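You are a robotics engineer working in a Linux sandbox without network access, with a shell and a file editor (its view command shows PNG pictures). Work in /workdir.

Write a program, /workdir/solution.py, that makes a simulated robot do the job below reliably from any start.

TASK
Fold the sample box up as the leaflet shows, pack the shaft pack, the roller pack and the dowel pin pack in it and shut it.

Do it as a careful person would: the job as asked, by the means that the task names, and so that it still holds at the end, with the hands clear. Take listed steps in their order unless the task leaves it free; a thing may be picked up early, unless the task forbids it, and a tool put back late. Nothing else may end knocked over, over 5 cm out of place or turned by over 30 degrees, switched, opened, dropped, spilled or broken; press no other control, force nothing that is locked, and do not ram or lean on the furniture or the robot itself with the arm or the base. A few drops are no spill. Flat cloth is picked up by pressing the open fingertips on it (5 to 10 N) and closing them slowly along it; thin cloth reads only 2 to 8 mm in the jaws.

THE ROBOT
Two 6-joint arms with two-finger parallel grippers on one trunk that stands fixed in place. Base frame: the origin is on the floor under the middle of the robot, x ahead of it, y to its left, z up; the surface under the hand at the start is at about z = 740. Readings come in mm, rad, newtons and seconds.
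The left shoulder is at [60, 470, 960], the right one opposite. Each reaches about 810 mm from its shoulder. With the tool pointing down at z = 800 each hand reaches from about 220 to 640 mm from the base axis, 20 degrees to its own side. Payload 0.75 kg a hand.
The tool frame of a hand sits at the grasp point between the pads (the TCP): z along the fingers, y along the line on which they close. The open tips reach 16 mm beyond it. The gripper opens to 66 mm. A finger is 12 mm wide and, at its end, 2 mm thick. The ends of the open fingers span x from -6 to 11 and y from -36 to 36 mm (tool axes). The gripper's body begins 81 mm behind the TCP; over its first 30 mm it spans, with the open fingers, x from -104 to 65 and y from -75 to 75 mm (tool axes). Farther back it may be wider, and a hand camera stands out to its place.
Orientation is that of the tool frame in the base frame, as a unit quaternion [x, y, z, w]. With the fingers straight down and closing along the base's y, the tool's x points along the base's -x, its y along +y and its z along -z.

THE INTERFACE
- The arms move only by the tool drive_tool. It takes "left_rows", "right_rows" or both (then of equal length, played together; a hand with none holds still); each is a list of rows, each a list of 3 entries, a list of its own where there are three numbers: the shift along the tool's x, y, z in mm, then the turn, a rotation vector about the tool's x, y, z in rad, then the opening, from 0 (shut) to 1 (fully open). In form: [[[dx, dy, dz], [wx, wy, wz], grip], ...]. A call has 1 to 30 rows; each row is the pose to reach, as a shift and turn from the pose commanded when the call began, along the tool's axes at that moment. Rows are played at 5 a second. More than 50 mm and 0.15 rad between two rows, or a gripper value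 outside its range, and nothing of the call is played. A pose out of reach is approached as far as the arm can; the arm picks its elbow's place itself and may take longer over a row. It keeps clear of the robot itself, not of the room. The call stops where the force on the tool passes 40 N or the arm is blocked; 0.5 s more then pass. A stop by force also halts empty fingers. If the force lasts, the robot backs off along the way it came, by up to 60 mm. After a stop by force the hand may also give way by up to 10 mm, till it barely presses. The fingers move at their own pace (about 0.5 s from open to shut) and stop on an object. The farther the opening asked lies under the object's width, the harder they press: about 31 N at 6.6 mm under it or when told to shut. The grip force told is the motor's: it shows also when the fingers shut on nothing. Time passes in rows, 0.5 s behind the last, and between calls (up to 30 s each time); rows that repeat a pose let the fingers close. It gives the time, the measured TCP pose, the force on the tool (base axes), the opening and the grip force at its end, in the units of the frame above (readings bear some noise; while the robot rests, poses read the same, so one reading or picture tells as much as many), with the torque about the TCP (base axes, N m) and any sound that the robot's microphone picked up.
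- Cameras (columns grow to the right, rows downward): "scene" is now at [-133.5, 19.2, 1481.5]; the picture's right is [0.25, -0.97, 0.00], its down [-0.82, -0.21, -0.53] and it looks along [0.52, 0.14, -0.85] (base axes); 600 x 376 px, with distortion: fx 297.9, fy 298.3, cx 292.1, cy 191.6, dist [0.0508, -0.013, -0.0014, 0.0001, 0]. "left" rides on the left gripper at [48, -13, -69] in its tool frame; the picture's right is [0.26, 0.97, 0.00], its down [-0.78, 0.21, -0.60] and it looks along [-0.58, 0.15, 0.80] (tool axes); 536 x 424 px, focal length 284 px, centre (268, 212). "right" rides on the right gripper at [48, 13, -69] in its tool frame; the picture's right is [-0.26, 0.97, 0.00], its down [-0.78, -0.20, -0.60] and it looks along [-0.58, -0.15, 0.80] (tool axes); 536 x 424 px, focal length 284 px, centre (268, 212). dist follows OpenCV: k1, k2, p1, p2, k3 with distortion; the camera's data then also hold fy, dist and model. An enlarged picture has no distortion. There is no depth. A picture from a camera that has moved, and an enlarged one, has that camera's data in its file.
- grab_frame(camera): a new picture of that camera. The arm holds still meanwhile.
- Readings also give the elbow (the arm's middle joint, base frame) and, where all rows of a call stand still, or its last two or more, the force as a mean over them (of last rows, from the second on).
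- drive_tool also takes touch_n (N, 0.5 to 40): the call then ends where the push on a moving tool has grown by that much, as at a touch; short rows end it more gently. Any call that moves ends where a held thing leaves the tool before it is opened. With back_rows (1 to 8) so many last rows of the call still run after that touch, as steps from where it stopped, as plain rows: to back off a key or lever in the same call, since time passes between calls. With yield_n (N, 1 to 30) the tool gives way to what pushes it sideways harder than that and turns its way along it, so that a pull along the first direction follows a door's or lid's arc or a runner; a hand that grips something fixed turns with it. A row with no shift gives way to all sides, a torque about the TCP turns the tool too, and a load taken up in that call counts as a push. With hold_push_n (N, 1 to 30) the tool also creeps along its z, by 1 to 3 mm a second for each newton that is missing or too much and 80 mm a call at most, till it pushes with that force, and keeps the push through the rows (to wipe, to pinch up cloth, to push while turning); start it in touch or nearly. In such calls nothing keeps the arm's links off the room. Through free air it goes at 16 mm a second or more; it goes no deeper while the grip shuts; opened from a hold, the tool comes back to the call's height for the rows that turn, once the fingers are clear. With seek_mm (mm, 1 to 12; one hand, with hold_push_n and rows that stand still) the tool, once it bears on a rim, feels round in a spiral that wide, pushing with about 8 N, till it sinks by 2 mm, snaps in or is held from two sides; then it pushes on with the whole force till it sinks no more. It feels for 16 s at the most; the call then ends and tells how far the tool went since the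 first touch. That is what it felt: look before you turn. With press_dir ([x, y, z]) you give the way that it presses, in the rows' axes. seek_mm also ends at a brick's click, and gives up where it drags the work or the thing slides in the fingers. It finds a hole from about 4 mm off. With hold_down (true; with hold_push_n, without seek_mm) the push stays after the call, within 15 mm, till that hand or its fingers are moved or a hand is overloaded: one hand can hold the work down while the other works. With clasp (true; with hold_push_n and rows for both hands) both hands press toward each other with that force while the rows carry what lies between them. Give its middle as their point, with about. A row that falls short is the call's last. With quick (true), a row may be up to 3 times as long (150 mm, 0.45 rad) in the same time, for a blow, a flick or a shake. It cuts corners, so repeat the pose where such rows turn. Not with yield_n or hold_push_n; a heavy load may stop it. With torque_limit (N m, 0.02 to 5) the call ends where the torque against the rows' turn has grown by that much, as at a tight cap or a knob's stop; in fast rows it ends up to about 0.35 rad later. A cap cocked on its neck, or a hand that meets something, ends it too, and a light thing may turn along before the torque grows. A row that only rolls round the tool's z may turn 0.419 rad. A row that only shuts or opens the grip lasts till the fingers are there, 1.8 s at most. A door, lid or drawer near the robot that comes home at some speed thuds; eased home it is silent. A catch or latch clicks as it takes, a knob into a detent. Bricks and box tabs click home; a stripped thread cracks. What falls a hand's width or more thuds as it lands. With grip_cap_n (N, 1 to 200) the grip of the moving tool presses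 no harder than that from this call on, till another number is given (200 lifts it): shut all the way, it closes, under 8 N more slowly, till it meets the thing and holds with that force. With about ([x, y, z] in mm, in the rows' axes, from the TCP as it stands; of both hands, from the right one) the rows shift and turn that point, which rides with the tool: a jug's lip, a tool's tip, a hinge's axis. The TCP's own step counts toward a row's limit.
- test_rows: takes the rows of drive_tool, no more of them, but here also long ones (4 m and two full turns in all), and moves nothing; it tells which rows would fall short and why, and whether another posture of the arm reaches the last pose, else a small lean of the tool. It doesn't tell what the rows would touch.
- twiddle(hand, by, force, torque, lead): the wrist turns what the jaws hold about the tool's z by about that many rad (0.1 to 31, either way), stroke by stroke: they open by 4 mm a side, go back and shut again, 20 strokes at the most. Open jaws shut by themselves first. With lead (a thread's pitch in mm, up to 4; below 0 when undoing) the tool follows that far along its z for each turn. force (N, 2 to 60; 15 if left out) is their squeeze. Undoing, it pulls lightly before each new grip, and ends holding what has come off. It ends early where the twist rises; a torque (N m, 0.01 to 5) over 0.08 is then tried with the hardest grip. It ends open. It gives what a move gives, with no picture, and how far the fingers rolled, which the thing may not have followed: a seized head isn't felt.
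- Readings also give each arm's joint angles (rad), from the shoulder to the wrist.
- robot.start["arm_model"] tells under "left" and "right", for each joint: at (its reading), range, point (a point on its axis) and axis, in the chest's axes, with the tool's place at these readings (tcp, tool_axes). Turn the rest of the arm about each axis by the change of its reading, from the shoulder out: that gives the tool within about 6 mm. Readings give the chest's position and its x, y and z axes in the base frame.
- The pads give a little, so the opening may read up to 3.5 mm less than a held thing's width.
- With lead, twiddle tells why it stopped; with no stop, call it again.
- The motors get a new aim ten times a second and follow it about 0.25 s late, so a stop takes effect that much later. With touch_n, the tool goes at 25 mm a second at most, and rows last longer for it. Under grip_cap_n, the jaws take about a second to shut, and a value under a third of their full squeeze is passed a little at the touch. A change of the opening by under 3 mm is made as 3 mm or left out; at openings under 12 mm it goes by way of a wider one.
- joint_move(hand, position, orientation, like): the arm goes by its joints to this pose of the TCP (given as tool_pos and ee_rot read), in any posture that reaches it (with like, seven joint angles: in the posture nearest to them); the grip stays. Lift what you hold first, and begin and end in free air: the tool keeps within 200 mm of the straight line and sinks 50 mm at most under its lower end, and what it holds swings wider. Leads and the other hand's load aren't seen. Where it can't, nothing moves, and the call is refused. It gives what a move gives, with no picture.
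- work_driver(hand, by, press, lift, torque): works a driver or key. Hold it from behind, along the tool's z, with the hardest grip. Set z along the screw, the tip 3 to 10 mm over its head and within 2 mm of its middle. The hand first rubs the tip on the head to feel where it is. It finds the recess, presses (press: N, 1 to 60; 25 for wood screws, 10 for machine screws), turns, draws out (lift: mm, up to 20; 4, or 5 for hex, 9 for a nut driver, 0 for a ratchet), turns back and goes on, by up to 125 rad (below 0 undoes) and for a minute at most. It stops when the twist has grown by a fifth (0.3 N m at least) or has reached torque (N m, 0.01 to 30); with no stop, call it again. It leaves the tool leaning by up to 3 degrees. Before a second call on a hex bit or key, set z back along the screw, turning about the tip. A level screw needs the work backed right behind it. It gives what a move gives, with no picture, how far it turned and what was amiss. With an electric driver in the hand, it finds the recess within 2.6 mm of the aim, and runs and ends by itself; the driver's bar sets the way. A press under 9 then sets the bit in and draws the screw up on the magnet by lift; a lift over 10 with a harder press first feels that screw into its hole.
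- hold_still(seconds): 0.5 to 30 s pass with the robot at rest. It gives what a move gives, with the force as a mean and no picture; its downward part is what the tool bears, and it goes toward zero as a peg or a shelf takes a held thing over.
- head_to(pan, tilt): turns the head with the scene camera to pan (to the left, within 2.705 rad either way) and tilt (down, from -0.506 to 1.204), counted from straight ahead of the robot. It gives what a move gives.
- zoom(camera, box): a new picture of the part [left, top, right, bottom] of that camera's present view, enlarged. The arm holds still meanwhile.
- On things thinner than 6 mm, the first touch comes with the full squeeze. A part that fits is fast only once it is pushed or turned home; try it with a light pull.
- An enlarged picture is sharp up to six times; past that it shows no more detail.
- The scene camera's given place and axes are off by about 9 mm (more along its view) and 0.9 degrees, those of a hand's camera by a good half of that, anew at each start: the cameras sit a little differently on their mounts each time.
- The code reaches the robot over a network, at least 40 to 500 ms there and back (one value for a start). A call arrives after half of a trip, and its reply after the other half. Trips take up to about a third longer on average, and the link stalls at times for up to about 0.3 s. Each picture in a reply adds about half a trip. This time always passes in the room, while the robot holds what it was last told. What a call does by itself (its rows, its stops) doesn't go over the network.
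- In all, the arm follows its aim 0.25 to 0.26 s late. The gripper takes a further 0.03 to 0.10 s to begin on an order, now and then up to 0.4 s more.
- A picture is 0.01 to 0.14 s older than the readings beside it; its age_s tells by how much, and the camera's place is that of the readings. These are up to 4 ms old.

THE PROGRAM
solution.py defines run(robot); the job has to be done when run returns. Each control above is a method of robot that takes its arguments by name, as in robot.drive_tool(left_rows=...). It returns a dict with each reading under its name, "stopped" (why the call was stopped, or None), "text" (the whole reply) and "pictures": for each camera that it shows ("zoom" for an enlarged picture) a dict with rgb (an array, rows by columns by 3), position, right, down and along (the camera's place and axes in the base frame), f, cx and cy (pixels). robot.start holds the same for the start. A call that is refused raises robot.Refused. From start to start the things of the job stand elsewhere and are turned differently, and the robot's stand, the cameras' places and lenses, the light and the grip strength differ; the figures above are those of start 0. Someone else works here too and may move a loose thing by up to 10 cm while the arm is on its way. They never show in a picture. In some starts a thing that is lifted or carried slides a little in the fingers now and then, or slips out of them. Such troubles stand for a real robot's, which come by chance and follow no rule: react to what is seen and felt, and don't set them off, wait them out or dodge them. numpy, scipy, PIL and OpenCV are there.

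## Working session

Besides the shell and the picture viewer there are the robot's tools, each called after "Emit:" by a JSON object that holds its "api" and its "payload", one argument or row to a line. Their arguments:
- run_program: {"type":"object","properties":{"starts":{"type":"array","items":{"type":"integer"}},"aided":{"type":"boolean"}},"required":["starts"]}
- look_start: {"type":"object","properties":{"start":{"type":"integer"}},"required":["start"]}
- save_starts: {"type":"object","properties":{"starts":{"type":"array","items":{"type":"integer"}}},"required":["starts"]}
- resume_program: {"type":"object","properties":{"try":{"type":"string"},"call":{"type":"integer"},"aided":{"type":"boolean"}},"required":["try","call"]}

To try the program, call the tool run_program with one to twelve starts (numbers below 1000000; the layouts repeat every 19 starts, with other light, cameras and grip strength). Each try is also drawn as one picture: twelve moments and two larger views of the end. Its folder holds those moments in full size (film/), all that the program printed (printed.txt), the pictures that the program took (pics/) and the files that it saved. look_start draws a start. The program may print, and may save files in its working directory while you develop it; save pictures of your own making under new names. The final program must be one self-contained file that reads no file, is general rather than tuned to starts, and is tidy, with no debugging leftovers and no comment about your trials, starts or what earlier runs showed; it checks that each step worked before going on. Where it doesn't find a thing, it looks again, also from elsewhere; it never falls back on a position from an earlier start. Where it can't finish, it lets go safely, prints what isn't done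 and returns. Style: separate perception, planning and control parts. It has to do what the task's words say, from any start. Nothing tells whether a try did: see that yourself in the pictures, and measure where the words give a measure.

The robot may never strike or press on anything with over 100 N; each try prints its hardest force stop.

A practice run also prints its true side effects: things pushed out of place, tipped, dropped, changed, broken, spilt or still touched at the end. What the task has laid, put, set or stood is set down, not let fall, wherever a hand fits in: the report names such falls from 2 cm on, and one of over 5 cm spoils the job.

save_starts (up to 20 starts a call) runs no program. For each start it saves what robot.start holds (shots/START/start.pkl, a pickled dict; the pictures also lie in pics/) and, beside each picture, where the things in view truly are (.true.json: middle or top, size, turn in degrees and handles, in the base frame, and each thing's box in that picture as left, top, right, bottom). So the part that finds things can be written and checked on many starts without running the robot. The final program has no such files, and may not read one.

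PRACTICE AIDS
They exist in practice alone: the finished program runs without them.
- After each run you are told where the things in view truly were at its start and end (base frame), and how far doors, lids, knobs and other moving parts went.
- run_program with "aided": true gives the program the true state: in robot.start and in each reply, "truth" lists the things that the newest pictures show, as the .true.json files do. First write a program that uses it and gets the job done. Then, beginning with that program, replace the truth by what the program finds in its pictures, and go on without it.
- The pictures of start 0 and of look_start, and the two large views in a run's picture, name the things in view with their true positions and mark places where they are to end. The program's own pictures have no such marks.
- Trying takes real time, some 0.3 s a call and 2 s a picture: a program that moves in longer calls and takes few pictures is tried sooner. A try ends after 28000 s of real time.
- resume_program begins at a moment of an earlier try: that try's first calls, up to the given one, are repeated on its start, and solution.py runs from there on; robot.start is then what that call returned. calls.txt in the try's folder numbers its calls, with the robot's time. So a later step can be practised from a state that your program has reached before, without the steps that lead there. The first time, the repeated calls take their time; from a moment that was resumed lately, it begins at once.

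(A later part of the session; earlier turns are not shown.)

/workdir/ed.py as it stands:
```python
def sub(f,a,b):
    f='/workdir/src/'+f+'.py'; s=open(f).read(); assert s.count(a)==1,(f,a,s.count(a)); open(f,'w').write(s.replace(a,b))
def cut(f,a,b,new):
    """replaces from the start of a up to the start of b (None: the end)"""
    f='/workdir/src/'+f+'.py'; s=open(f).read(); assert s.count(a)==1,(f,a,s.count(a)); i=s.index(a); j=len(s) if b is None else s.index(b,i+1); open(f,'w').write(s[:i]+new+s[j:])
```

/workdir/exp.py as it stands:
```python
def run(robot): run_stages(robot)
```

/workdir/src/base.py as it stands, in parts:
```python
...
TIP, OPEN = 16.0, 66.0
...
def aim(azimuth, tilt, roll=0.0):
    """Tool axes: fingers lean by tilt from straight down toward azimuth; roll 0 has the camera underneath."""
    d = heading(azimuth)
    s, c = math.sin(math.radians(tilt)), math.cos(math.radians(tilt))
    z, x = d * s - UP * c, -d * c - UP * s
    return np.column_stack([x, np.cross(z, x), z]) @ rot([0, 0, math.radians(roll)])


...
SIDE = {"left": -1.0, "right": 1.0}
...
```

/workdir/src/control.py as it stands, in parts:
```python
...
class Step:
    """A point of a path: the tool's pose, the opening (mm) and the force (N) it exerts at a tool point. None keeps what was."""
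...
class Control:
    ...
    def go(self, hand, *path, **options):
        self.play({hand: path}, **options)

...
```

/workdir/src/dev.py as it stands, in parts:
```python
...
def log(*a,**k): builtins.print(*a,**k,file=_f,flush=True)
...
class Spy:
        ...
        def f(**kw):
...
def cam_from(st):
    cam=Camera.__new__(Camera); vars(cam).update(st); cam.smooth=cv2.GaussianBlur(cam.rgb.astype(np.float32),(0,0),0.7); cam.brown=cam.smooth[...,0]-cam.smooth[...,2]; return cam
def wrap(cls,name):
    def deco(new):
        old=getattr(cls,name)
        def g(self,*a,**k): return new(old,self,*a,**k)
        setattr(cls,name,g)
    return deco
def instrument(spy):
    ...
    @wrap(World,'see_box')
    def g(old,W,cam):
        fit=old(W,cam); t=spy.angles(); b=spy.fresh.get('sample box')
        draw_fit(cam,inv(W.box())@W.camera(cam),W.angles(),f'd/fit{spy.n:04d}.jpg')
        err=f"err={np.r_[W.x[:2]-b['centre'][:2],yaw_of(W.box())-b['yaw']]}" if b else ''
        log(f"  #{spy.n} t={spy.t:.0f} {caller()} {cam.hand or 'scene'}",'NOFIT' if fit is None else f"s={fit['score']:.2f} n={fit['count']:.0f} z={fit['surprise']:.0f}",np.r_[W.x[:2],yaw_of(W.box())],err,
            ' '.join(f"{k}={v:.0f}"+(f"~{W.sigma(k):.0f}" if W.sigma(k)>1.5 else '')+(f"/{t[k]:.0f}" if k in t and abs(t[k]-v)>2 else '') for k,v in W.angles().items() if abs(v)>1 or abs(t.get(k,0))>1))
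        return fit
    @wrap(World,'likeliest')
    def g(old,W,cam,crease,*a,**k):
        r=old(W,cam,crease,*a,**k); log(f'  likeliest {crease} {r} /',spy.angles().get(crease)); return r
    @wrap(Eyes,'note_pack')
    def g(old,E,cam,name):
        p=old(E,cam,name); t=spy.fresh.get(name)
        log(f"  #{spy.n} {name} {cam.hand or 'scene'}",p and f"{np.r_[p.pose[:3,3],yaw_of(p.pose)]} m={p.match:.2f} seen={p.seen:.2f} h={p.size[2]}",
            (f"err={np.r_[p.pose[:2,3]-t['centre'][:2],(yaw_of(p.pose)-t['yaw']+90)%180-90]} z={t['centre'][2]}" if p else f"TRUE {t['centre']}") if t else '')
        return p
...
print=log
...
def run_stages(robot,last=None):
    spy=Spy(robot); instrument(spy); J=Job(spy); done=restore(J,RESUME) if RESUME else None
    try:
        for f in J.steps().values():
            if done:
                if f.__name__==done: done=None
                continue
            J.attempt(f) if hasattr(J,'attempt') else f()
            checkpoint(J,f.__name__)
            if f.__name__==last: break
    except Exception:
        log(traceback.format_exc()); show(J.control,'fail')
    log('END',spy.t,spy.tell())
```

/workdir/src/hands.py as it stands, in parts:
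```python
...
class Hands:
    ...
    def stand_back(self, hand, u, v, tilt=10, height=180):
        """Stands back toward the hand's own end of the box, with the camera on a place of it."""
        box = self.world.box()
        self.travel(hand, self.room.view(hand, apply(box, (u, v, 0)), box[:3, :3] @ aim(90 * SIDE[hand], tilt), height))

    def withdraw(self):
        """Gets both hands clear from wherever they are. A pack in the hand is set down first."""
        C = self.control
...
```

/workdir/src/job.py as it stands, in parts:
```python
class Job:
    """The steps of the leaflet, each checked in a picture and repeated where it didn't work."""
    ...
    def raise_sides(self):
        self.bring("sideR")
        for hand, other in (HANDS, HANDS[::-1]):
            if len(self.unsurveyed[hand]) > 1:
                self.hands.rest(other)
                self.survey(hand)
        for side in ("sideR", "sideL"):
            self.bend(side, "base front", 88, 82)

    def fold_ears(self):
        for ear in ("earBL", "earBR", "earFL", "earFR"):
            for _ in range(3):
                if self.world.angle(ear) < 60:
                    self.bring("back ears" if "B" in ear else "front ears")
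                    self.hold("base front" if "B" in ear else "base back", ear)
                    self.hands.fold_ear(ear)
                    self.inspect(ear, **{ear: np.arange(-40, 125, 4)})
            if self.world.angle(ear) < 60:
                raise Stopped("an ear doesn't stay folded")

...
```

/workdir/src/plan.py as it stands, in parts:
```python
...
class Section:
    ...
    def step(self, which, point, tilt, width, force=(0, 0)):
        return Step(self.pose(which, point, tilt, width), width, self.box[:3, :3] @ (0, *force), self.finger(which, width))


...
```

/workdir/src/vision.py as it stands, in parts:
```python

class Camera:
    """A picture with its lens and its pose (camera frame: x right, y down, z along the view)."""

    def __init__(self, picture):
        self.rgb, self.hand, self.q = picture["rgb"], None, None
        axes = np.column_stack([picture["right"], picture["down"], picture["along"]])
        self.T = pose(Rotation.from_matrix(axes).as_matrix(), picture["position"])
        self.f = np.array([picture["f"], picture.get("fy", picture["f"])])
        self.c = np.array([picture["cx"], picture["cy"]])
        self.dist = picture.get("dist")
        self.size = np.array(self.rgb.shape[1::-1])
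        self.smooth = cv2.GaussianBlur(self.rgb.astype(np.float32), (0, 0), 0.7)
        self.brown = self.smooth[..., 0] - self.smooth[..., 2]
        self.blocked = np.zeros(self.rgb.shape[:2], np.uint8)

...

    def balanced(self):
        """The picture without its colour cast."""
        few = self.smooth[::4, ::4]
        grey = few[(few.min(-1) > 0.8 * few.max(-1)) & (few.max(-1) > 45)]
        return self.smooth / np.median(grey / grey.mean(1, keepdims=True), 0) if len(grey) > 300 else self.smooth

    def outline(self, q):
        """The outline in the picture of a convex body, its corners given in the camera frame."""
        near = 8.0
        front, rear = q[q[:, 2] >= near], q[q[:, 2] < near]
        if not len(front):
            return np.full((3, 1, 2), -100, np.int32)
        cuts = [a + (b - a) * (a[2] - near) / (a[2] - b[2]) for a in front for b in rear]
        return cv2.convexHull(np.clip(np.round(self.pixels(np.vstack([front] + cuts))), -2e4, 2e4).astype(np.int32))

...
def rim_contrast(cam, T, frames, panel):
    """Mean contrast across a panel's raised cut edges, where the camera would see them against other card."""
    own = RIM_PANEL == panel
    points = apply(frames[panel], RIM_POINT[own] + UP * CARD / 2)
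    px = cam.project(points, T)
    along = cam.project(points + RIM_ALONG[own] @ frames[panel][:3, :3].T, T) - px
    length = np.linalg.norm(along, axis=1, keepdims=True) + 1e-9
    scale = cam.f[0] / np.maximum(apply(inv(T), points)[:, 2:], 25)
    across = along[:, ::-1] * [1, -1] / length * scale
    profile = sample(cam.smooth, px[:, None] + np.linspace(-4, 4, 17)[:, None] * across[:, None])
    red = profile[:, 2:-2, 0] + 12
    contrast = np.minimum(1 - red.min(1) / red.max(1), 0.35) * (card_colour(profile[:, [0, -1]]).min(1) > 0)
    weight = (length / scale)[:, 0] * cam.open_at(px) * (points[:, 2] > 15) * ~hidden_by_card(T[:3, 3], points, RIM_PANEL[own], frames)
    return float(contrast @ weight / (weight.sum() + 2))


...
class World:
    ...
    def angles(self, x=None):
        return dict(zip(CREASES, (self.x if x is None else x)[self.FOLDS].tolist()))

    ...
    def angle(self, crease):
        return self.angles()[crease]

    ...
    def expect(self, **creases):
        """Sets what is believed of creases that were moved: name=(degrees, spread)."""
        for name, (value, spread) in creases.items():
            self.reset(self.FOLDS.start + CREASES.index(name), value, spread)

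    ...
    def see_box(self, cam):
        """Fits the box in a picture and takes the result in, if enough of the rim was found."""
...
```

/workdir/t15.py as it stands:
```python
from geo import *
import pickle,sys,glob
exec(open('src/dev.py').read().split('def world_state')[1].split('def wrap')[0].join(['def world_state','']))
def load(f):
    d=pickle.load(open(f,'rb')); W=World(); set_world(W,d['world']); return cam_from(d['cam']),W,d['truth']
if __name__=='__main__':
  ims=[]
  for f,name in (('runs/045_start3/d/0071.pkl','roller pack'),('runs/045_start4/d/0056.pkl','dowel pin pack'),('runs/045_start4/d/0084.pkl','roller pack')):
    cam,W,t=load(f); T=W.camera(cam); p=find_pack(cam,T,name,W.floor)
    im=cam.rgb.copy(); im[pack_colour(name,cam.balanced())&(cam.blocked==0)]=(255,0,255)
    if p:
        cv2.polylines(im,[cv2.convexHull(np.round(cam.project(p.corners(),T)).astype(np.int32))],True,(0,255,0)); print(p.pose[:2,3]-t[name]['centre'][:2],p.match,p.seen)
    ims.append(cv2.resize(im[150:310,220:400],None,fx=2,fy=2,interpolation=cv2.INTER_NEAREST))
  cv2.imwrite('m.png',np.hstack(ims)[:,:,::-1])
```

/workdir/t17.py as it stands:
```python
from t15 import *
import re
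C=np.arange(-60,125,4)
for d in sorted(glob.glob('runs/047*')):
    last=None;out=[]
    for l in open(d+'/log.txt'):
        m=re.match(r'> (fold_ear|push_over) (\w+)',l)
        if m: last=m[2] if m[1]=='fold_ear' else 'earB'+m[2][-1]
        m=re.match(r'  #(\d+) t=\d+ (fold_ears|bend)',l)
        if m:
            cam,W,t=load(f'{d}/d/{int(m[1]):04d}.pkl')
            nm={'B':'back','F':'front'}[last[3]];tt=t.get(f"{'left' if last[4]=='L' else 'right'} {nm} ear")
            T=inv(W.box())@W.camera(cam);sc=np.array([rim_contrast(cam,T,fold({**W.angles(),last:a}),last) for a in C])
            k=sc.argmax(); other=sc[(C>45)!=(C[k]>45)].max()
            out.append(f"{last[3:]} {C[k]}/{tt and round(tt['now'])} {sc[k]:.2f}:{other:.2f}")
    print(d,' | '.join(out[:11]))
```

```bash
cd /workdir && python3 - <<'E'
from ed import *
import re
cut('vision','    def balanced(self):','    def outline(','')
sub('vision','''

class Camera:''','''

def without_cast(rgb):
    """The picture with its greys made neutral."""
    few = rgb[::4, ::4]
    grey = few[(few.min(-1) > 0.8 * few.max(-1)) & (few.max(-1) > 45)]
    return rgb / np.median(grey / grey.mean(1, keepdims=True), 0) if len(grey) > 300 else rgb


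class Camera:''')
sub('vision','''        self.smooth = cv2.GaussianBlur(self.rgb.astype(np.float32), (0, 0), 0.7)
        self.brown = self.smooth[..., 0] - self.smooth[..., 2]
''','''        self.smooth = without_cast(cv2.GaussianBlur(self.rgb.astype(np.float32), (0, 0), 0.7))
        self.brown = self.smooth[..., 0] - self.smooth[..., 2]
''')
for f in('vision','survey'):
    s=open(f'src/{f}.py').read().replace('cam.balanced()','cam.smooth'); open(f'src/{f}.py','w').write(s)
sub('dev','cam.smooth=cv2.GaussianBlur(cam.rgb.astype(np.float32),(0,0),0.7)','cam.smooth=without_cast(cv2.GaussianBlur(cam.rgb.astype(np.float32),(0,0),0.7))')
sub('hands','''aim(90 * SIDE[hand], tilt), height))
''','''aim(90 * SIDE[hand], tilt), height))
        if self.control.arms[hand].step.width < OPEN:
            self.control.go(hand, Step(width=OPEN))
''')
sub('job','"base front", 88, 82)','"base front", 92, 81)')
sub('job','np.arange(-40, 125, 4)','np.arange(-48, 125, 4)')
sub('dev','J=Job(spy); done','J=Job(spy); J.TRIES=2; done')
E
python3 t17.py | cut -c1-200; python3 - <<'E'
import sys; sys.argv=['x']
from t15 import *
cam,W,t=load('runs/047_start10/d/0193.pkl'); print(cam.smooth.dtype); f=W.see_box(cam); print(f['score'],f['count'])
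E
./mk exp.py
```

```text
runs/047_start10 BR -12/-12 0.17:0.06 | BR 12/-37 0.11:0.07 | BL -12/-33 0.18:0.06 | BL 84/85 0.31:0.06 | BL 88/90 0.31:0.07 | BR 84/84 0.29:0.09 | FL 88/85 0.22:0.05 | FL 92/89 0.21:0.06 | FL 96/91 0
runs/047_start13 BR -12/-10 0.12:0.06 | BR -36/-37 0.11:0.06 | BL -24/-28 0.20:0.07 | BL 88/87 0.29:0.08 | BR 84/86 0.26:0.07 | BR 88/90 0.26:0.08 | BR 88/92 0.25:0.07 | BR 88/93 0.24:0.07 | BR 92/94 
runs/047_start4 BR -8/-10 0.22:0.06 | BR -36/-37 0.10:0.05 | BL -12/-29 0.16:0.06 | BL 88/87 0.30:0.07 | BR 84/87 0.26:0.08 | BR 92/91 0.27:0.11 | BR 92/93 0.27:0.09 | FL 88/87 0.23:0.07 | FL 92/92 0.
runs/047_start8 BR -8/-9 0.19:0.05 | BR 12/-38 0.11:0.06 | BL -28/-27 0.19:0.06 | BL 88/86 0.30:0.09 | BR 88/87 0.26:0.09 | FL 88/85 0.23:0.06 | FL 92/89 0.24:0.07 | FL 92/92 0.24:0.07 | FL 96/94 0.24
float32
0.7544786756264408 89.66228659928497
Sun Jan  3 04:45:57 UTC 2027
```

```bash
cd /workdir && python3 - <<'E'
from ed import *
sub('dev','''    @wrap(World,'likeliest')''','''    @wrap(Eyes,'see_box')
    def g(old,E,*a,**k):
        r=old(E,*a,**k); W=E.world
        if MEND:
            bad={k:(v,2) for k,v in spy.angles().items() if abs(v-W.angle(k)-(W.angle('base') if k=='back' else 0))>12 and not(k=='back' and W.angle('base')>1)}
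            if bad: log('  MENDED',bad); W.expect(**bad)
        return r
    @wrap(World,'likeliest')''')
sub('dev','PEEK=()','PEEK=()\nMEND=True')
E
./mk exp.py
```

```text
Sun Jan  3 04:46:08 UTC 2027
```

Emit:
{"api": "run_program", "payload": {
  "starts": [0,3,16,5],
  "aided": true
}}

```text
start 0: the program ran to its end; ended at 598 s after 385 calls; force stops 0; side effects: none; picture: runs/048_start0/film.png
truly, at the start (base frame, mm): sample box middle [497.0, 177.0, 741.0], turned 21.0 degrees; shaft pack middle [328.0, -164.0, 752.0], turned -20.0 degrees; sample box inside top [497.0, 178.0, 743.0], turned 21.0 degrees; roller pack middle [263.0, -23.0, 754.0], turned -133.0 degrees; dowel pin pack middle [365.0, -27.0, 750.0], turned 38.0 degrees; sample box left side middle [382.0, 133.0, 741.0], turned to 0.0 degrees (shut 90.0, open 0.0); sample box left front ear middle [420.0, 33.0, 741.0], turned to -0.0 degrees (shut 90.0, open 0.0); sample box left back ear middle [344.0, 234.0, 741.0], turned to 0.0 degrees (shut 90.0, open 0.0); sample box back wall middle [459.0, 278.0, 741.0], turned to -0.0 degrees (shut 90.0, open 0.0); sample box left lid wing middle [317.0, 338.0, 741.0], turned to 0.0 degrees (shut 90.0, open 0.0); sample box inner wall middle [556.0, 20.0, 741.0], turned to -0.0 degrees (shut 90.0, open 0.0); sample box wall top middle [546.0, 47.0, 741.0], turned to -0.0 degrees (shut 90.0, open 0.0); sample box front wall middle [535.0, 75.0, 741.0], turned to -0.0 degrees (shut 90.0, open 0.0); sample box lid middle [423.0, 375.0, 741.0], turned to 0.0 degrees (shut 90.0, open 0.0); sample box right side middle [613.0, 220.0, 741.0], turned to 0.0 degrees (shut 90.0, open 0.0); sample box right back ear middle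 [575.0, 321.0, 741.0], turned to 0.0 degrees (shut 90.0, open 0.0)
truly, at the end (base frame, mm): sample box middle [408.0, 5.0, 742.0], turned 5.0 degrees; shaft pack middle [328.0, -275.0, 752.0], turned 0.0 degrees; sample box inside top [407.0, 6.0, 743.0], turned 5.0 degrees; roller pack middle [455.0, -307.0, 754.0], turned -89.0 degrees; dowel pin pack middle [539.0, -285.0, 750.0], turned 0.0 degrees; sample box front wall middle [415.0, -77.0, 768.0], turned to 89.6 degrees (shut 90.0, open 0.0); sample box inner wall middle [414.0, -70.0, 770.0], turned to 100.4 degrees (shut 90.0, open 0.0); sample box wall top middle [414.0, -74.0, 795.0], turned to 78.6 degrees (shut 90.0, open 0.0); sample box right front ear middle [482.0, -68.0, 769.0], turned to 89.6 degrees (shut 90.0, open 0.0); sample box left front ear middle [347.0, -79.0, 769.0], turned to 89.6 degrees (shut 90.0, open 0.0); sample box left side middle [311.0, -4.0, 768.0], turned to 88.8 degrees (shut 90.0, open 0.0); sample box right side middle [504.0, 13.0, 768.0], turned to 88.8 degrees (shut 90.0, open 0.0); sample box left back ear middle [333.0, 78.0, 769.0], turned to 87.0 degrees (shut 90.0, open 0.0); sample box right back ear middle [468.0, 91.0, 769.0], turned to 85.0 degrees (shut 90.0, open 0.0); sample box back wall middle [398.0, 113.0, 741.0], turned to -0.0 degrees (shut 90.0, open 0.0); sample box lid middle [389.0, 215.0, 741.0], turned to 0.0 degrees (shut 90.0, open 0.0)
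truly, parts that move: sample box left side turns from 90 (shut) to 0 (open) degrees: 0 at the start, 0 to 160.5 on the way, 88.8 at the end; sample box left front ear turns from 90 (shut) to 0 (open) degrees: -0 at the start, -75.4 to 162.9 on the way, 89.6 at the end; sample box left back ear turns from 90 (shut) to 0 (open) degrees: 0 at the start, -72.9 to 159.6 on the way, 87 at the end; sample box back wall turns from 90 (shut) to 0 (open) degrees: -0 at the start, -0.2 to 0.1 on the way, -0 at the end; sample box left lid wing turns from 90 (shut) to 0 (open) degrees: 0 at the start, 0 to 0.1 on the way, 0 at the end; sample box inner wall turns from 90 (shut) to 0 (open) degrees: -0 at the start, -1.4 to 153.9 on the way, 100.4 at the end; sample box wall top turns from 90 (shut) to 0 (open) degrees: -0 at the start, -0.1 to 80 on the way, 78.6 at the end; sample box front wall turns from 90 (shut) to 0 (open) degrees: -0 at the start, -0.1 to 90.5 on the way, 89.6 at the end

start 3: the program ran to its end; ended at 635 s after 403 calls; force stops 1, the hardest at 40 N; side effects: samples flap is still touched; samples left dust is still touched; samples front is still touched; picture: runs/048_start3/film.png
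truly, at the start (base frame, mm): sample box middle [385.0, 99.0, 741.0], turned -24.0 degrees; shaft pack middle [461.0, -165.0, 752.0], turned -92.0 degrees; sample box inside top [385.0, 101.0, 743.0], turned -24.0 degrees; roller pack middle [276.0, -150.0, 754.0], turned -6.0 degrees; dowel pin pack middle [228.0, -235.0, 750.0], turned -16.0 degrees; sample box left side middle [272.0, 149.0, 741.0], turned to 0.0 degrees (shut 90.0, open 0.0); sample box front wall middle [341.0, 0.0, 741.0], turned to -0.0 degrees (shut 90.0, open 0.0); sample box left front ear middle [229.0, 51.0, 741.0], turned to -0.0 degrees (shut 90.0, open 0.0); sample box back wall middle [429.0, 198.0, 741.0], turned to -0.0 degrees (shut 90.0, open 0.0); sample box left back ear middle [316.0, 248.0, 741.0], turned to 0.0 degrees (shut 90.0, open 0.0); sample box wall top middle [328.0, -27.0, 741.0], turned to -0.0 degrees (shut 90.0, open 0.0); sample box inner wall middle [317.0, -54.0, 741.0], turned to -0.0 degrees (shut 90.0, open 0.0); sample box right side middle [497.0, 49.0, 741.0], turned to 0.0 degrees (shut 90.0, open 0.0); sample box right front ear middle [453.0, -49.0, 741.0], turned to -0.0 degrees (shut 90.0, open 0.0); sample box right back ear middle [541.0, 148.0, 741.0], turned to 0.0 degrees (shut 90.0, open 0.0); sample box lid middle [471.0, 292.0, 741.0], turned to 0.0 degrees (shut 90.0, open 0.0)
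truly, at the end (base frame, mm): sample box middle [355.0, -132.0, 754.0], turned 45.0 degrees; shaft pack middle [508.0, -238.0, 752.0], turned 169.0 degrees; sample box inside top [354.0, -131.0, 756.0], turned 45.0 degrees; roller pack middle [370.0, -301.0, 754.0], turned 90.0 degrees; dowel pin pack middle [285.0, -306.0, 750.0], turned 1.0 degrees; sample box front wall middle [409.0, -186.0, 794.0], turned to 90.7 degrees (shut 90.0, open 0.0); sample box right front ear middle [452.0, -135.0, 793.0], turned to 96.1 degrees (shut 90.0, open 0.0); sample box wall top middle [403.0, -181.0, 820.0], turned to 69.6 degrees (shut 90.0, open 0.0); sample box inner wall middle [384.0, -161.0, 811.0], turned to 33.2 degrees (shut 90.0, open 0.0); sample box right lid wing middle [285.0, 99.0, 742.0], turned to 0.5 degrees (shut 90.0, open 0.0); sample box right side middle [421.0, -61.0, 781.0], turned to 89.8 degrees (shut 90.0, open 0.0); sample box left side middle [283.0, -198.0, 781.0], turned to 86.5 degrees (shut 90.0, open 0.0); sample box right back ear middle [344.0, -25.0, 768.0], turned to 83.9 degrees (shut 90.0, open 0.0); sample box left back ear middle [247.0, -121.0, 769.0], turned to 84.8 degrees (shut 90.0, open 0.0); sample box back wall middle [280.0, -56.0, 741.0], turned to 9.1 degrees (shut 90.0, open 0.0); sample box lid middle [207.0, 17.0, 742.0], turned to 0.3 degrees (shut 90.0, open 0.0)
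truly, parts that move: sample box left side turns from 90 (shut) to 0 (open) degrees: 0 at the start, 0 to 155.7 on the way, 86.5 at the end; sample box front wall turns from 90 (shut) to 0 (open) degrees: -0 at the start, -0.1 to 90.7 on the way, 90.7 at the end; sample box left front ear turns from 90 (shut) to 0 (open) degrees: -0 at the start, -56.8 to 162.1 on the way, 95.8 at the end; sample box back wall turns from 90 (shut) to 0 (open) degrees: -0 at the start, -9 to 9.2 on the way, 9.1 at the end; sample box left back ear turns from 90 (shut) to 0 (open) degrees: 0 at the start, -56.7 to 159.3 on the way, 84.8 at the end; sample box wall top turns from 90 (shut) to 0 (open) degrees: -0 at the start, -0.1 to 156.6 on the way, 69.6 at the end; sample box inner wall turns from 90 (shut) to 0 (open) degrees: -0 at the start, -0.3 to 66.4 on the way, 33.2 at the end; sample box right side turns from 90 (shut) to 0 (open) degrees: 0 at the start, 0 to 160.2 on the way, 89.8 at the end

start 16: the program ran to its end; ended at 110 s after 88 calls; force stops 0; side effects: none; picture: runs/048_start16/film.png
truly, at the start (base frame, mm): sample box middle [407.0, 305.0, 741.0], turned -22.0 degrees; shaft pack middle [502.0, -29.0, 752.0], turned 148.0 degrees; sample box inside top [408.0, 306.0, 743.0], turned -22.0 degrees; roller pack middle [329.0, -159.0, 754.0], turned 69.0 degrees; dowel pin pack middle [286.0, -16.0, 750.0], turned -122.0 degrees; sample box front wall middle [366.0, 204.0, 741.0], turned to -0.0 degrees (shut 90.0, open 0.0); sample box inner wall middle [344.0, 150.0, 741.0], turned to -0.0 degrees (shut 90.0, open 0.0); sample box wall top middle [355.0, 177.0, 741.0], turned to -0.0 degrees (shut 90.0, open 0.0); sample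 box left side middle [293.0, 351.0, 741.0], turned to 0.0 degrees (shut 90.0, open 0.0); sample box left front ear middle [253.0, 252.0, 741.0], turned to -0.0 degrees (shut 90.0, open 0.0); sample box back wall middle [448.0, 405.0, 741.0], turned to -0.0 degrees (shut 90.0, open 0.0); sample box right side middle [521.0, 258.0, 741.0], turned to 0.0 degrees (shut 90.0, open 0.0); sample box right front ear middle [480.0, 159.0, 741.0], turned to -0.0 degrees (shut 90.0, open 0.0); sample box left back ear middle [334.0, 451.0, 741.0], turned to 0.0 degrees (shut 90.0, open 0.0); sample box right back ear middle [562.0, 358.0, 741.0], turned to 0.0 degrees (shut 90.0, open 0.0); sample box lid middle [487.0, 500.0, 741.0], turned to 0.0 degrees (shut 90.0, open 0.0)
truly, at the end (base frame, mm): sample box middle [407.0, 305.0, 741.0], turned -22.0 degrees; shaft pack middle [517.0, 69.0, 752.0], turned 148.0 degrees; sample box inside top [408.0, 306.0, 743.0], turned -22.0 degrees; roller pack middle [307.0, -279.0, 754.0], turned 0.0 degrees; dowel pin pack middle [402.0, -300.0, 750.0], turned -91.0 degrees; sample box inner wall middle [344.0, 150.0, 741.0], turned to -0.0 degrees (shut 90.0, open 0.0); sample box right front ear middle [480.0, 159.0, 741.0], turned to -0.0 degrees (shut 90.0, open 0.0); sample box wall top middle [355.0, 177.0, 741.0], turned to -0.0 degrees (shut 90.0, open 0.0); sample box front wall middle [366.0, 204.0, 741.0], turned to -0.0 degrees (shut 90.0, open 0.0); sample box right side middle [521.0, 258.0, 741.0], turned to 0.0 degrees (shut 90.0, open 0.0); sample box left lid wing middle [384.0, 546.0, 741.0], turned to 0.0 degrees (shut 90.0, open 0.0); sample box left back ear middle [334.0, 451.0, 741.0], turned to 0.0 degrees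 (shut 90.0, open 0.0); sample box left front ear middle [253.0, 252.0, 741.0], turned to -0.0 degrees (shut 90.0, open 0.0); sample box left side middle [293.0, 351.0, 741.0], turned to 0.0 degrees (shut 90.0, open 0.0); sample box lid middle [487.0, 500.0, 741.0], turned to 0.0 degrees (shut 90.0, open 0.0); sample box back wall middle [448.0, 405.0, 741.0], turned to -0.0 degrees (shut 90.0, open 0.0)
truly, parts that move: sample box front wall turns from 90 (shut) to 0 (open) degrees: -0 at the start, -0 to -0 on the way, -0 at the end; sample box inner wall turns from 90 (shut) to 0 (open) degrees: -0 at the start, -0 to -0 on the way, -0 at the end; sample box wall top turns from 90 (shut) to 0 (open) degrees: -0 at the start, -0 to -0 on the way, -0 at the end; sample box left side turns from 90 (shut) to 0 (open) degrees: 0 at the start, 0 to 0 on the way, 0 at the end; sample box left front ear turns from 90 (shut) to 0 (open) degrees: -0 at the start, -0 to -0 on the way, -0 at the end; sample box back wall turns from 90 (shut) to 0 (open) degrees: -0 at the start, -0 to -0 on the way, -0 at the end; sample box right side turns from 90 (shut) to 0 (open) degrees: 0 at the start, 0 to 0 on the way, 0 at the end; sample box right front ear turns from 90 (shut) to 0 (open) degrees: -0 at the start, -0 to -0 on the way, -0 at the end

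start 5: the program ran to its end; ended at 926 s after 549 calls; force stops 0; side effects: none; picture: runs/048_start5/film.png
truly, at the start (base frame, mm): sample box middle [344.0, 237.0, 741.0], turned 10.0 degrees; shaft pack middle [411.0, -79.0, 752.0], turned -54.0 degrees; sample box inside top [343.0, 239.0, 743.0], turned 10.0 degrees; roller pack middle [259.0, -85.0, 754.0], turned -133.0 degrees; dowel pin pack middle [251.0, -273.0, 750.0], turned -162.0 degrees; sample box inner wall middle [372.0, 72.0, 741.0], turned to -0.0 degrees (shut 90.0, open 0.0); sample box wall top middle [367.0, 101.0, 741.0], turned to -0.0 degrees (shut 90.0, open 0.0); sample box front wall middle [362.0, 130.0, 741.0], turned to -0.0 degrees (shut 90.0, open 0.0); sample box left front ear middle [240.0, 110.0, 741.0], turned to -0.0 degrees (shut 90.0, open 0.0); sample box left side middle [222.0, 216.0, 741.0], turned to 0.0 degrees (shut 90.0, open 0.0); sample box right front ear middle [483.0, 152.0, 741.0], turned to -0.0 degrees (shut 90.0, open 0.0); sample box right side middle [465.0, 258.0, 741.0], turned to 0.0 degrees (shut 90.0, open 0.0); sample box back wall middle [325.0, 344.0, 741.0], turned to -0.0 degrees (shut 90.0, open 0.0); sample box left back ear middle [204.0, 322.0, 741.0], turned to 0.0 degrees (shut 90.0, open 0.0); leaflet middle [606.0, 296.0, 873.0], turned -83.0 degrees; sample box right back ear middle [447.0, 364.0, 741.0], turned to 0.0 degrees (shut 90.0, open 0.0)
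truly, at the end (base frame, mm): sample box middle [393.0, -213.0, 742.0], turned 3.0 degrees; shaft pack middle [536.0, -345.0, 752.0], turned -169.0 degrees; sample box inside top [392.0, -212.0, 743.0], turned 3.0 degrees; roller pack middle [386.0, -365.0, 754.0], turned -177.0 degrees; dowel pin pack middle [260.0, -322.0, 750.0], turned 135.0 degrees; sample box wall top middle [399.0, -328.0, 786.0], turned to 39.4 degrees (shut 90.0, open 0.0); sample box inner wall middle [398.0, -302.0, 796.0], turned to 74.2 degrees (shut 90.0, open 0.0); sample box front wall middle [398.0, -311.0, 762.0], turned to 51.4 degrees (shut 90.0, open 0.0); sample box left front ear middle [327.0, -298.0, 771.0], turned to 84.8 degrees (shut 90.0, open 0.0); sample box right front ear middle [465.0, -289.0, 769.0], turned to 86.1 degrees (shut 90.0, open 0.0); sample box left side middle [293.0, -219.0, 768.0], turned to 83.7 degrees (shut 90.0, open 0.0); sample box right side middle [490.0, -208.0, 768.0], turned to 88.5 degrees (shut 90.0, open 0.0); sample box lid flap middle [375.0, 95.0, 748.0], turned to 16.4 degrees (shut 90.0, open 0.0); sample box left back ear middle [316.0, -129.0, 771.0], turned to 69.8 degrees (shut 90.0, open 0.0); sample box right back ear middle [456.0, -129.0, 769.0], turned to 84.7 degrees (shut 90.0, open 0.0); sample box back wall middle [386.0, -105.0, 742.0], turned to 0.0 degrees (shut 90.0, open 0.0)
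truly, parts that move: sample box inner wall turns from 90 (shut) to 0 (open) degrees: -0 at the start, -0.2 to 154.9 on the way, 74.2 at the end; sample box wall top turns from 90 (shut) to 0 (open) degrees: -0 at the start, -0.1 to 80.6 on the way, 39.4 at the end; sample box front wall turns from 90 (shut) to 0 (open) degrees: -0 at the start, -0.1 to 90.5 on the way, 51.4 at the end; sample box left front ear turns from 90 (shut) to 0 (open) degrees: -0 at the start, -36.6 to 162.3 on the way, 84.8 at the end; sample box left side turns from 90 (shut) to 0 (open) degrees: 0 at the start, 0 to 149.3 on the way, 83.7 at the end; sample box right front ear turns from 90 (shut) to 0 (open) degrees: -0 at the start, -75.4 to 159 on the way, 86.1 at the end; sample box right side turns from 90 (shut) to 0 (open) degrees: 0 at the start, 0 to 160.2 on the way, 88.5 at the end; sample box back wall turns from 90 (shut) to 0 (open) degrees: -0 at the start, -0.9 to 9.1 on the way, 0 at the end
```

```bash
cd /workdir; cat > lg <<'E'
#!/bin/bash
# lg RUN START [from-regex] [n]: log without single moves
f=$(ls -d /workdir/runs/$(printf %03d $1)_start$2)/log.txt
grep -v "^   \." $f | awk -v p="${3:-.}" '$0~p{f=1} f' | grep -v "^  File\|^    " | sed -E 's/ (side|ear[BF])[LR]=-?[0-9]+(~[0-9]+)?( |$)/ /g; s/ (side|ear[BF])[LR]=-?[0-9]+(~[0-9]+)?( |$)/ /g; s/ +/ /g; s/:[0-9]+ / /' | cut -c1-${W:-170} | head -${4:-60}
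E
chmod +x lg; ./lg 48 0 "checkpoint fold_ears" 50; echo; ./lg 48 16 "put_pack" 40 | tail -22
```

```text
== checkpoint fold_ears call 321 t=490.5
> lift_edge inner 7 #321 t=490
 #333 t=511 lift right s=0.85 n=86 z=1 [401.5 3.9 4.4] err=[-4.5 -0.1 -0.6] top=0/6 inner=5/-1 earBR=79~3/85 earFL=88~5
> lift_edge inner 7 #333 t=511
 #345 t=530 lift right s=0.85 n=81 z=0 [401.1 4. 4.3] err=[-4.9 0. 0.3] top=0/5 inner=8/4 earBR=79~3/85 earFL=88~5
> curl_front #345 t=530
 #353 t=544 fold_front right s=0.81 n=53 z=0 [401.4 4.2 4.3] err=[-4.6 0.2 -0.7] front=23~6 top=2~4/9 inner=8~5 earBR=79~3/85 earFL=88~5
 #354 t=544 fold_front scene s=0.92 n=199 z=2 [401.3 4.8 4.3] err=[-4.7 0.8 -0.7] front=23 top=3~3/9 inner=9~3/7 earBR=79~3/85 earFL=88~5
> fold_knee #354 t=544
 #363 t=561 fold_front right s=0.93 n=44 z=1 [402.3 4.8 4.9] err=[-4.7 -1.2 -0.1] front=10~6 top=6~8/14 inner=80~12 earBR=79~3/85 earFL=88~5
 #364 t=561 fold_front scene s=0.92 n=155 z=2 [402.8 6. 5.1] err=[-4.2 -0. 0.1] front=8 top=6~8/14 inner=80~12 earBR=79~3/85 earFL=88~5
> roll_front #364 t=561
> seat_front #373 t=579
 EXTRA 381 [('heard', 'click, click')]
 EXTRA 383 [('left hand out of reach, approached as far as the arm can', 'row 6 (row 6: the arm would meet the other arm; short by 6.0 mm and 0.0 rad)')]
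 EXTRA 384 [('left hand out of reach, approached as far as the arm can', 'row 1 (row 1: the arm would meet the other arm; short by 38.0 mm and 0.035 rad)')]
Trying again, since row 1 (row 1: the arm would meet the other arm; short by 38.0 mm and 0.035 rad).
 EXTRA 385 [('left hand out of reach, approached as far as the arm can', 'row 1 (row 1: the arm would meet the other arm; short by 27.0 mm and 0.052 rad)')]
Traceback (most recent call last):
<run_path>.Stopped: row 1 (row 1: the arm would meet the other arm; short by 27.0 mm and 0.052 rad)

END 597.5 [407.0, 6.0, 741.0] 5.0 0 sideL=83 inner=80 top=14 front=8

> put_pack [ 307. -277. 766.6 -0. 0. ] 30.0 48 #41 t=48
 #50 roller pack right [ 308.5 -277.6 740. 179.3] m=0.94 seen=1.00 h=28.0 err=[ 1.5 1.4 -0.7] z=754.0
 #52 dowel pin pack right [284.6 -13.7 740. 58.2] m=0.98 seen=1.00 h=20.0 err=[-1.4 2.3 0.2] z=750.0
> take_pack [284.6 -13.7 763.6 58.2 0. ] [284.6 -13.7 763.6 58.2 0. ] 66.0 44.0 48 #52 t=63
 -> True
> put_pack [ 400. -297. 763.6 90. 0. ] 44.0 48 #59 t=73
 #70 dowel pin pack right [ 401.7 -294.7 740. 89.9] m=0.97 seen=1.00 h=20.0 err=[-0.3 5.3 0.9] z=750.0
 #72 shaft pack right [501.1 -26.7 740. 148.7] m=0.98 seen=1.00 h=24.0 err=[-0.9 2.3 0.7] z=752.0
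> take_pack [497.8 -27.9 767.2 -32.7 12.8] [445. -81.1 767.2 -32.7 12.8] 66.0 24.0 48 #72 t=90
 -> False
 #79 shaft pack right [459.6 106.6 740. 147.9] m=0.77 seen=0.60 h=24.0 err=[-57.4 37.6 -0.1] z=752.0
Trying again, since the shaft pack can't be reached.
 #85 t=108 start_over scene s=0.95 n=325 z=0 [402.1 304.5 -22.1] err=[-4.9 -0.5 -0.1] 
 #86 shaft pack scene [512.6 69.2 740. 148.4] m=0.96 seen=1.00 h=24.0 err=[-4.4 0.2 0.4] z=752.0
 #86 roller pack scene [ 304.5 -276.8 740. 177.2] m=0.90 seen=1.00 h=28.0 err=[-2.5 2.2 -2.8] z=754.0
 #86 dowel pin pack scene [ 399. -298. 740. 87.6] m=0.93 seen=1.00 h=20.0 err=[-3. 2. -1.4] z=750.0
 #88 shaft pack right [515.7 71.7 740. 148.4] m=0.98 seen=1.00 h=24.0 err=[-1.3 2.7 0.4] z=752.0
Traceback (most recent call last):
<run_path>.Stopped: the shaft pack can't be reached

END 110.4 [407.0, 305.0, 741.0] -22.0 0 
```

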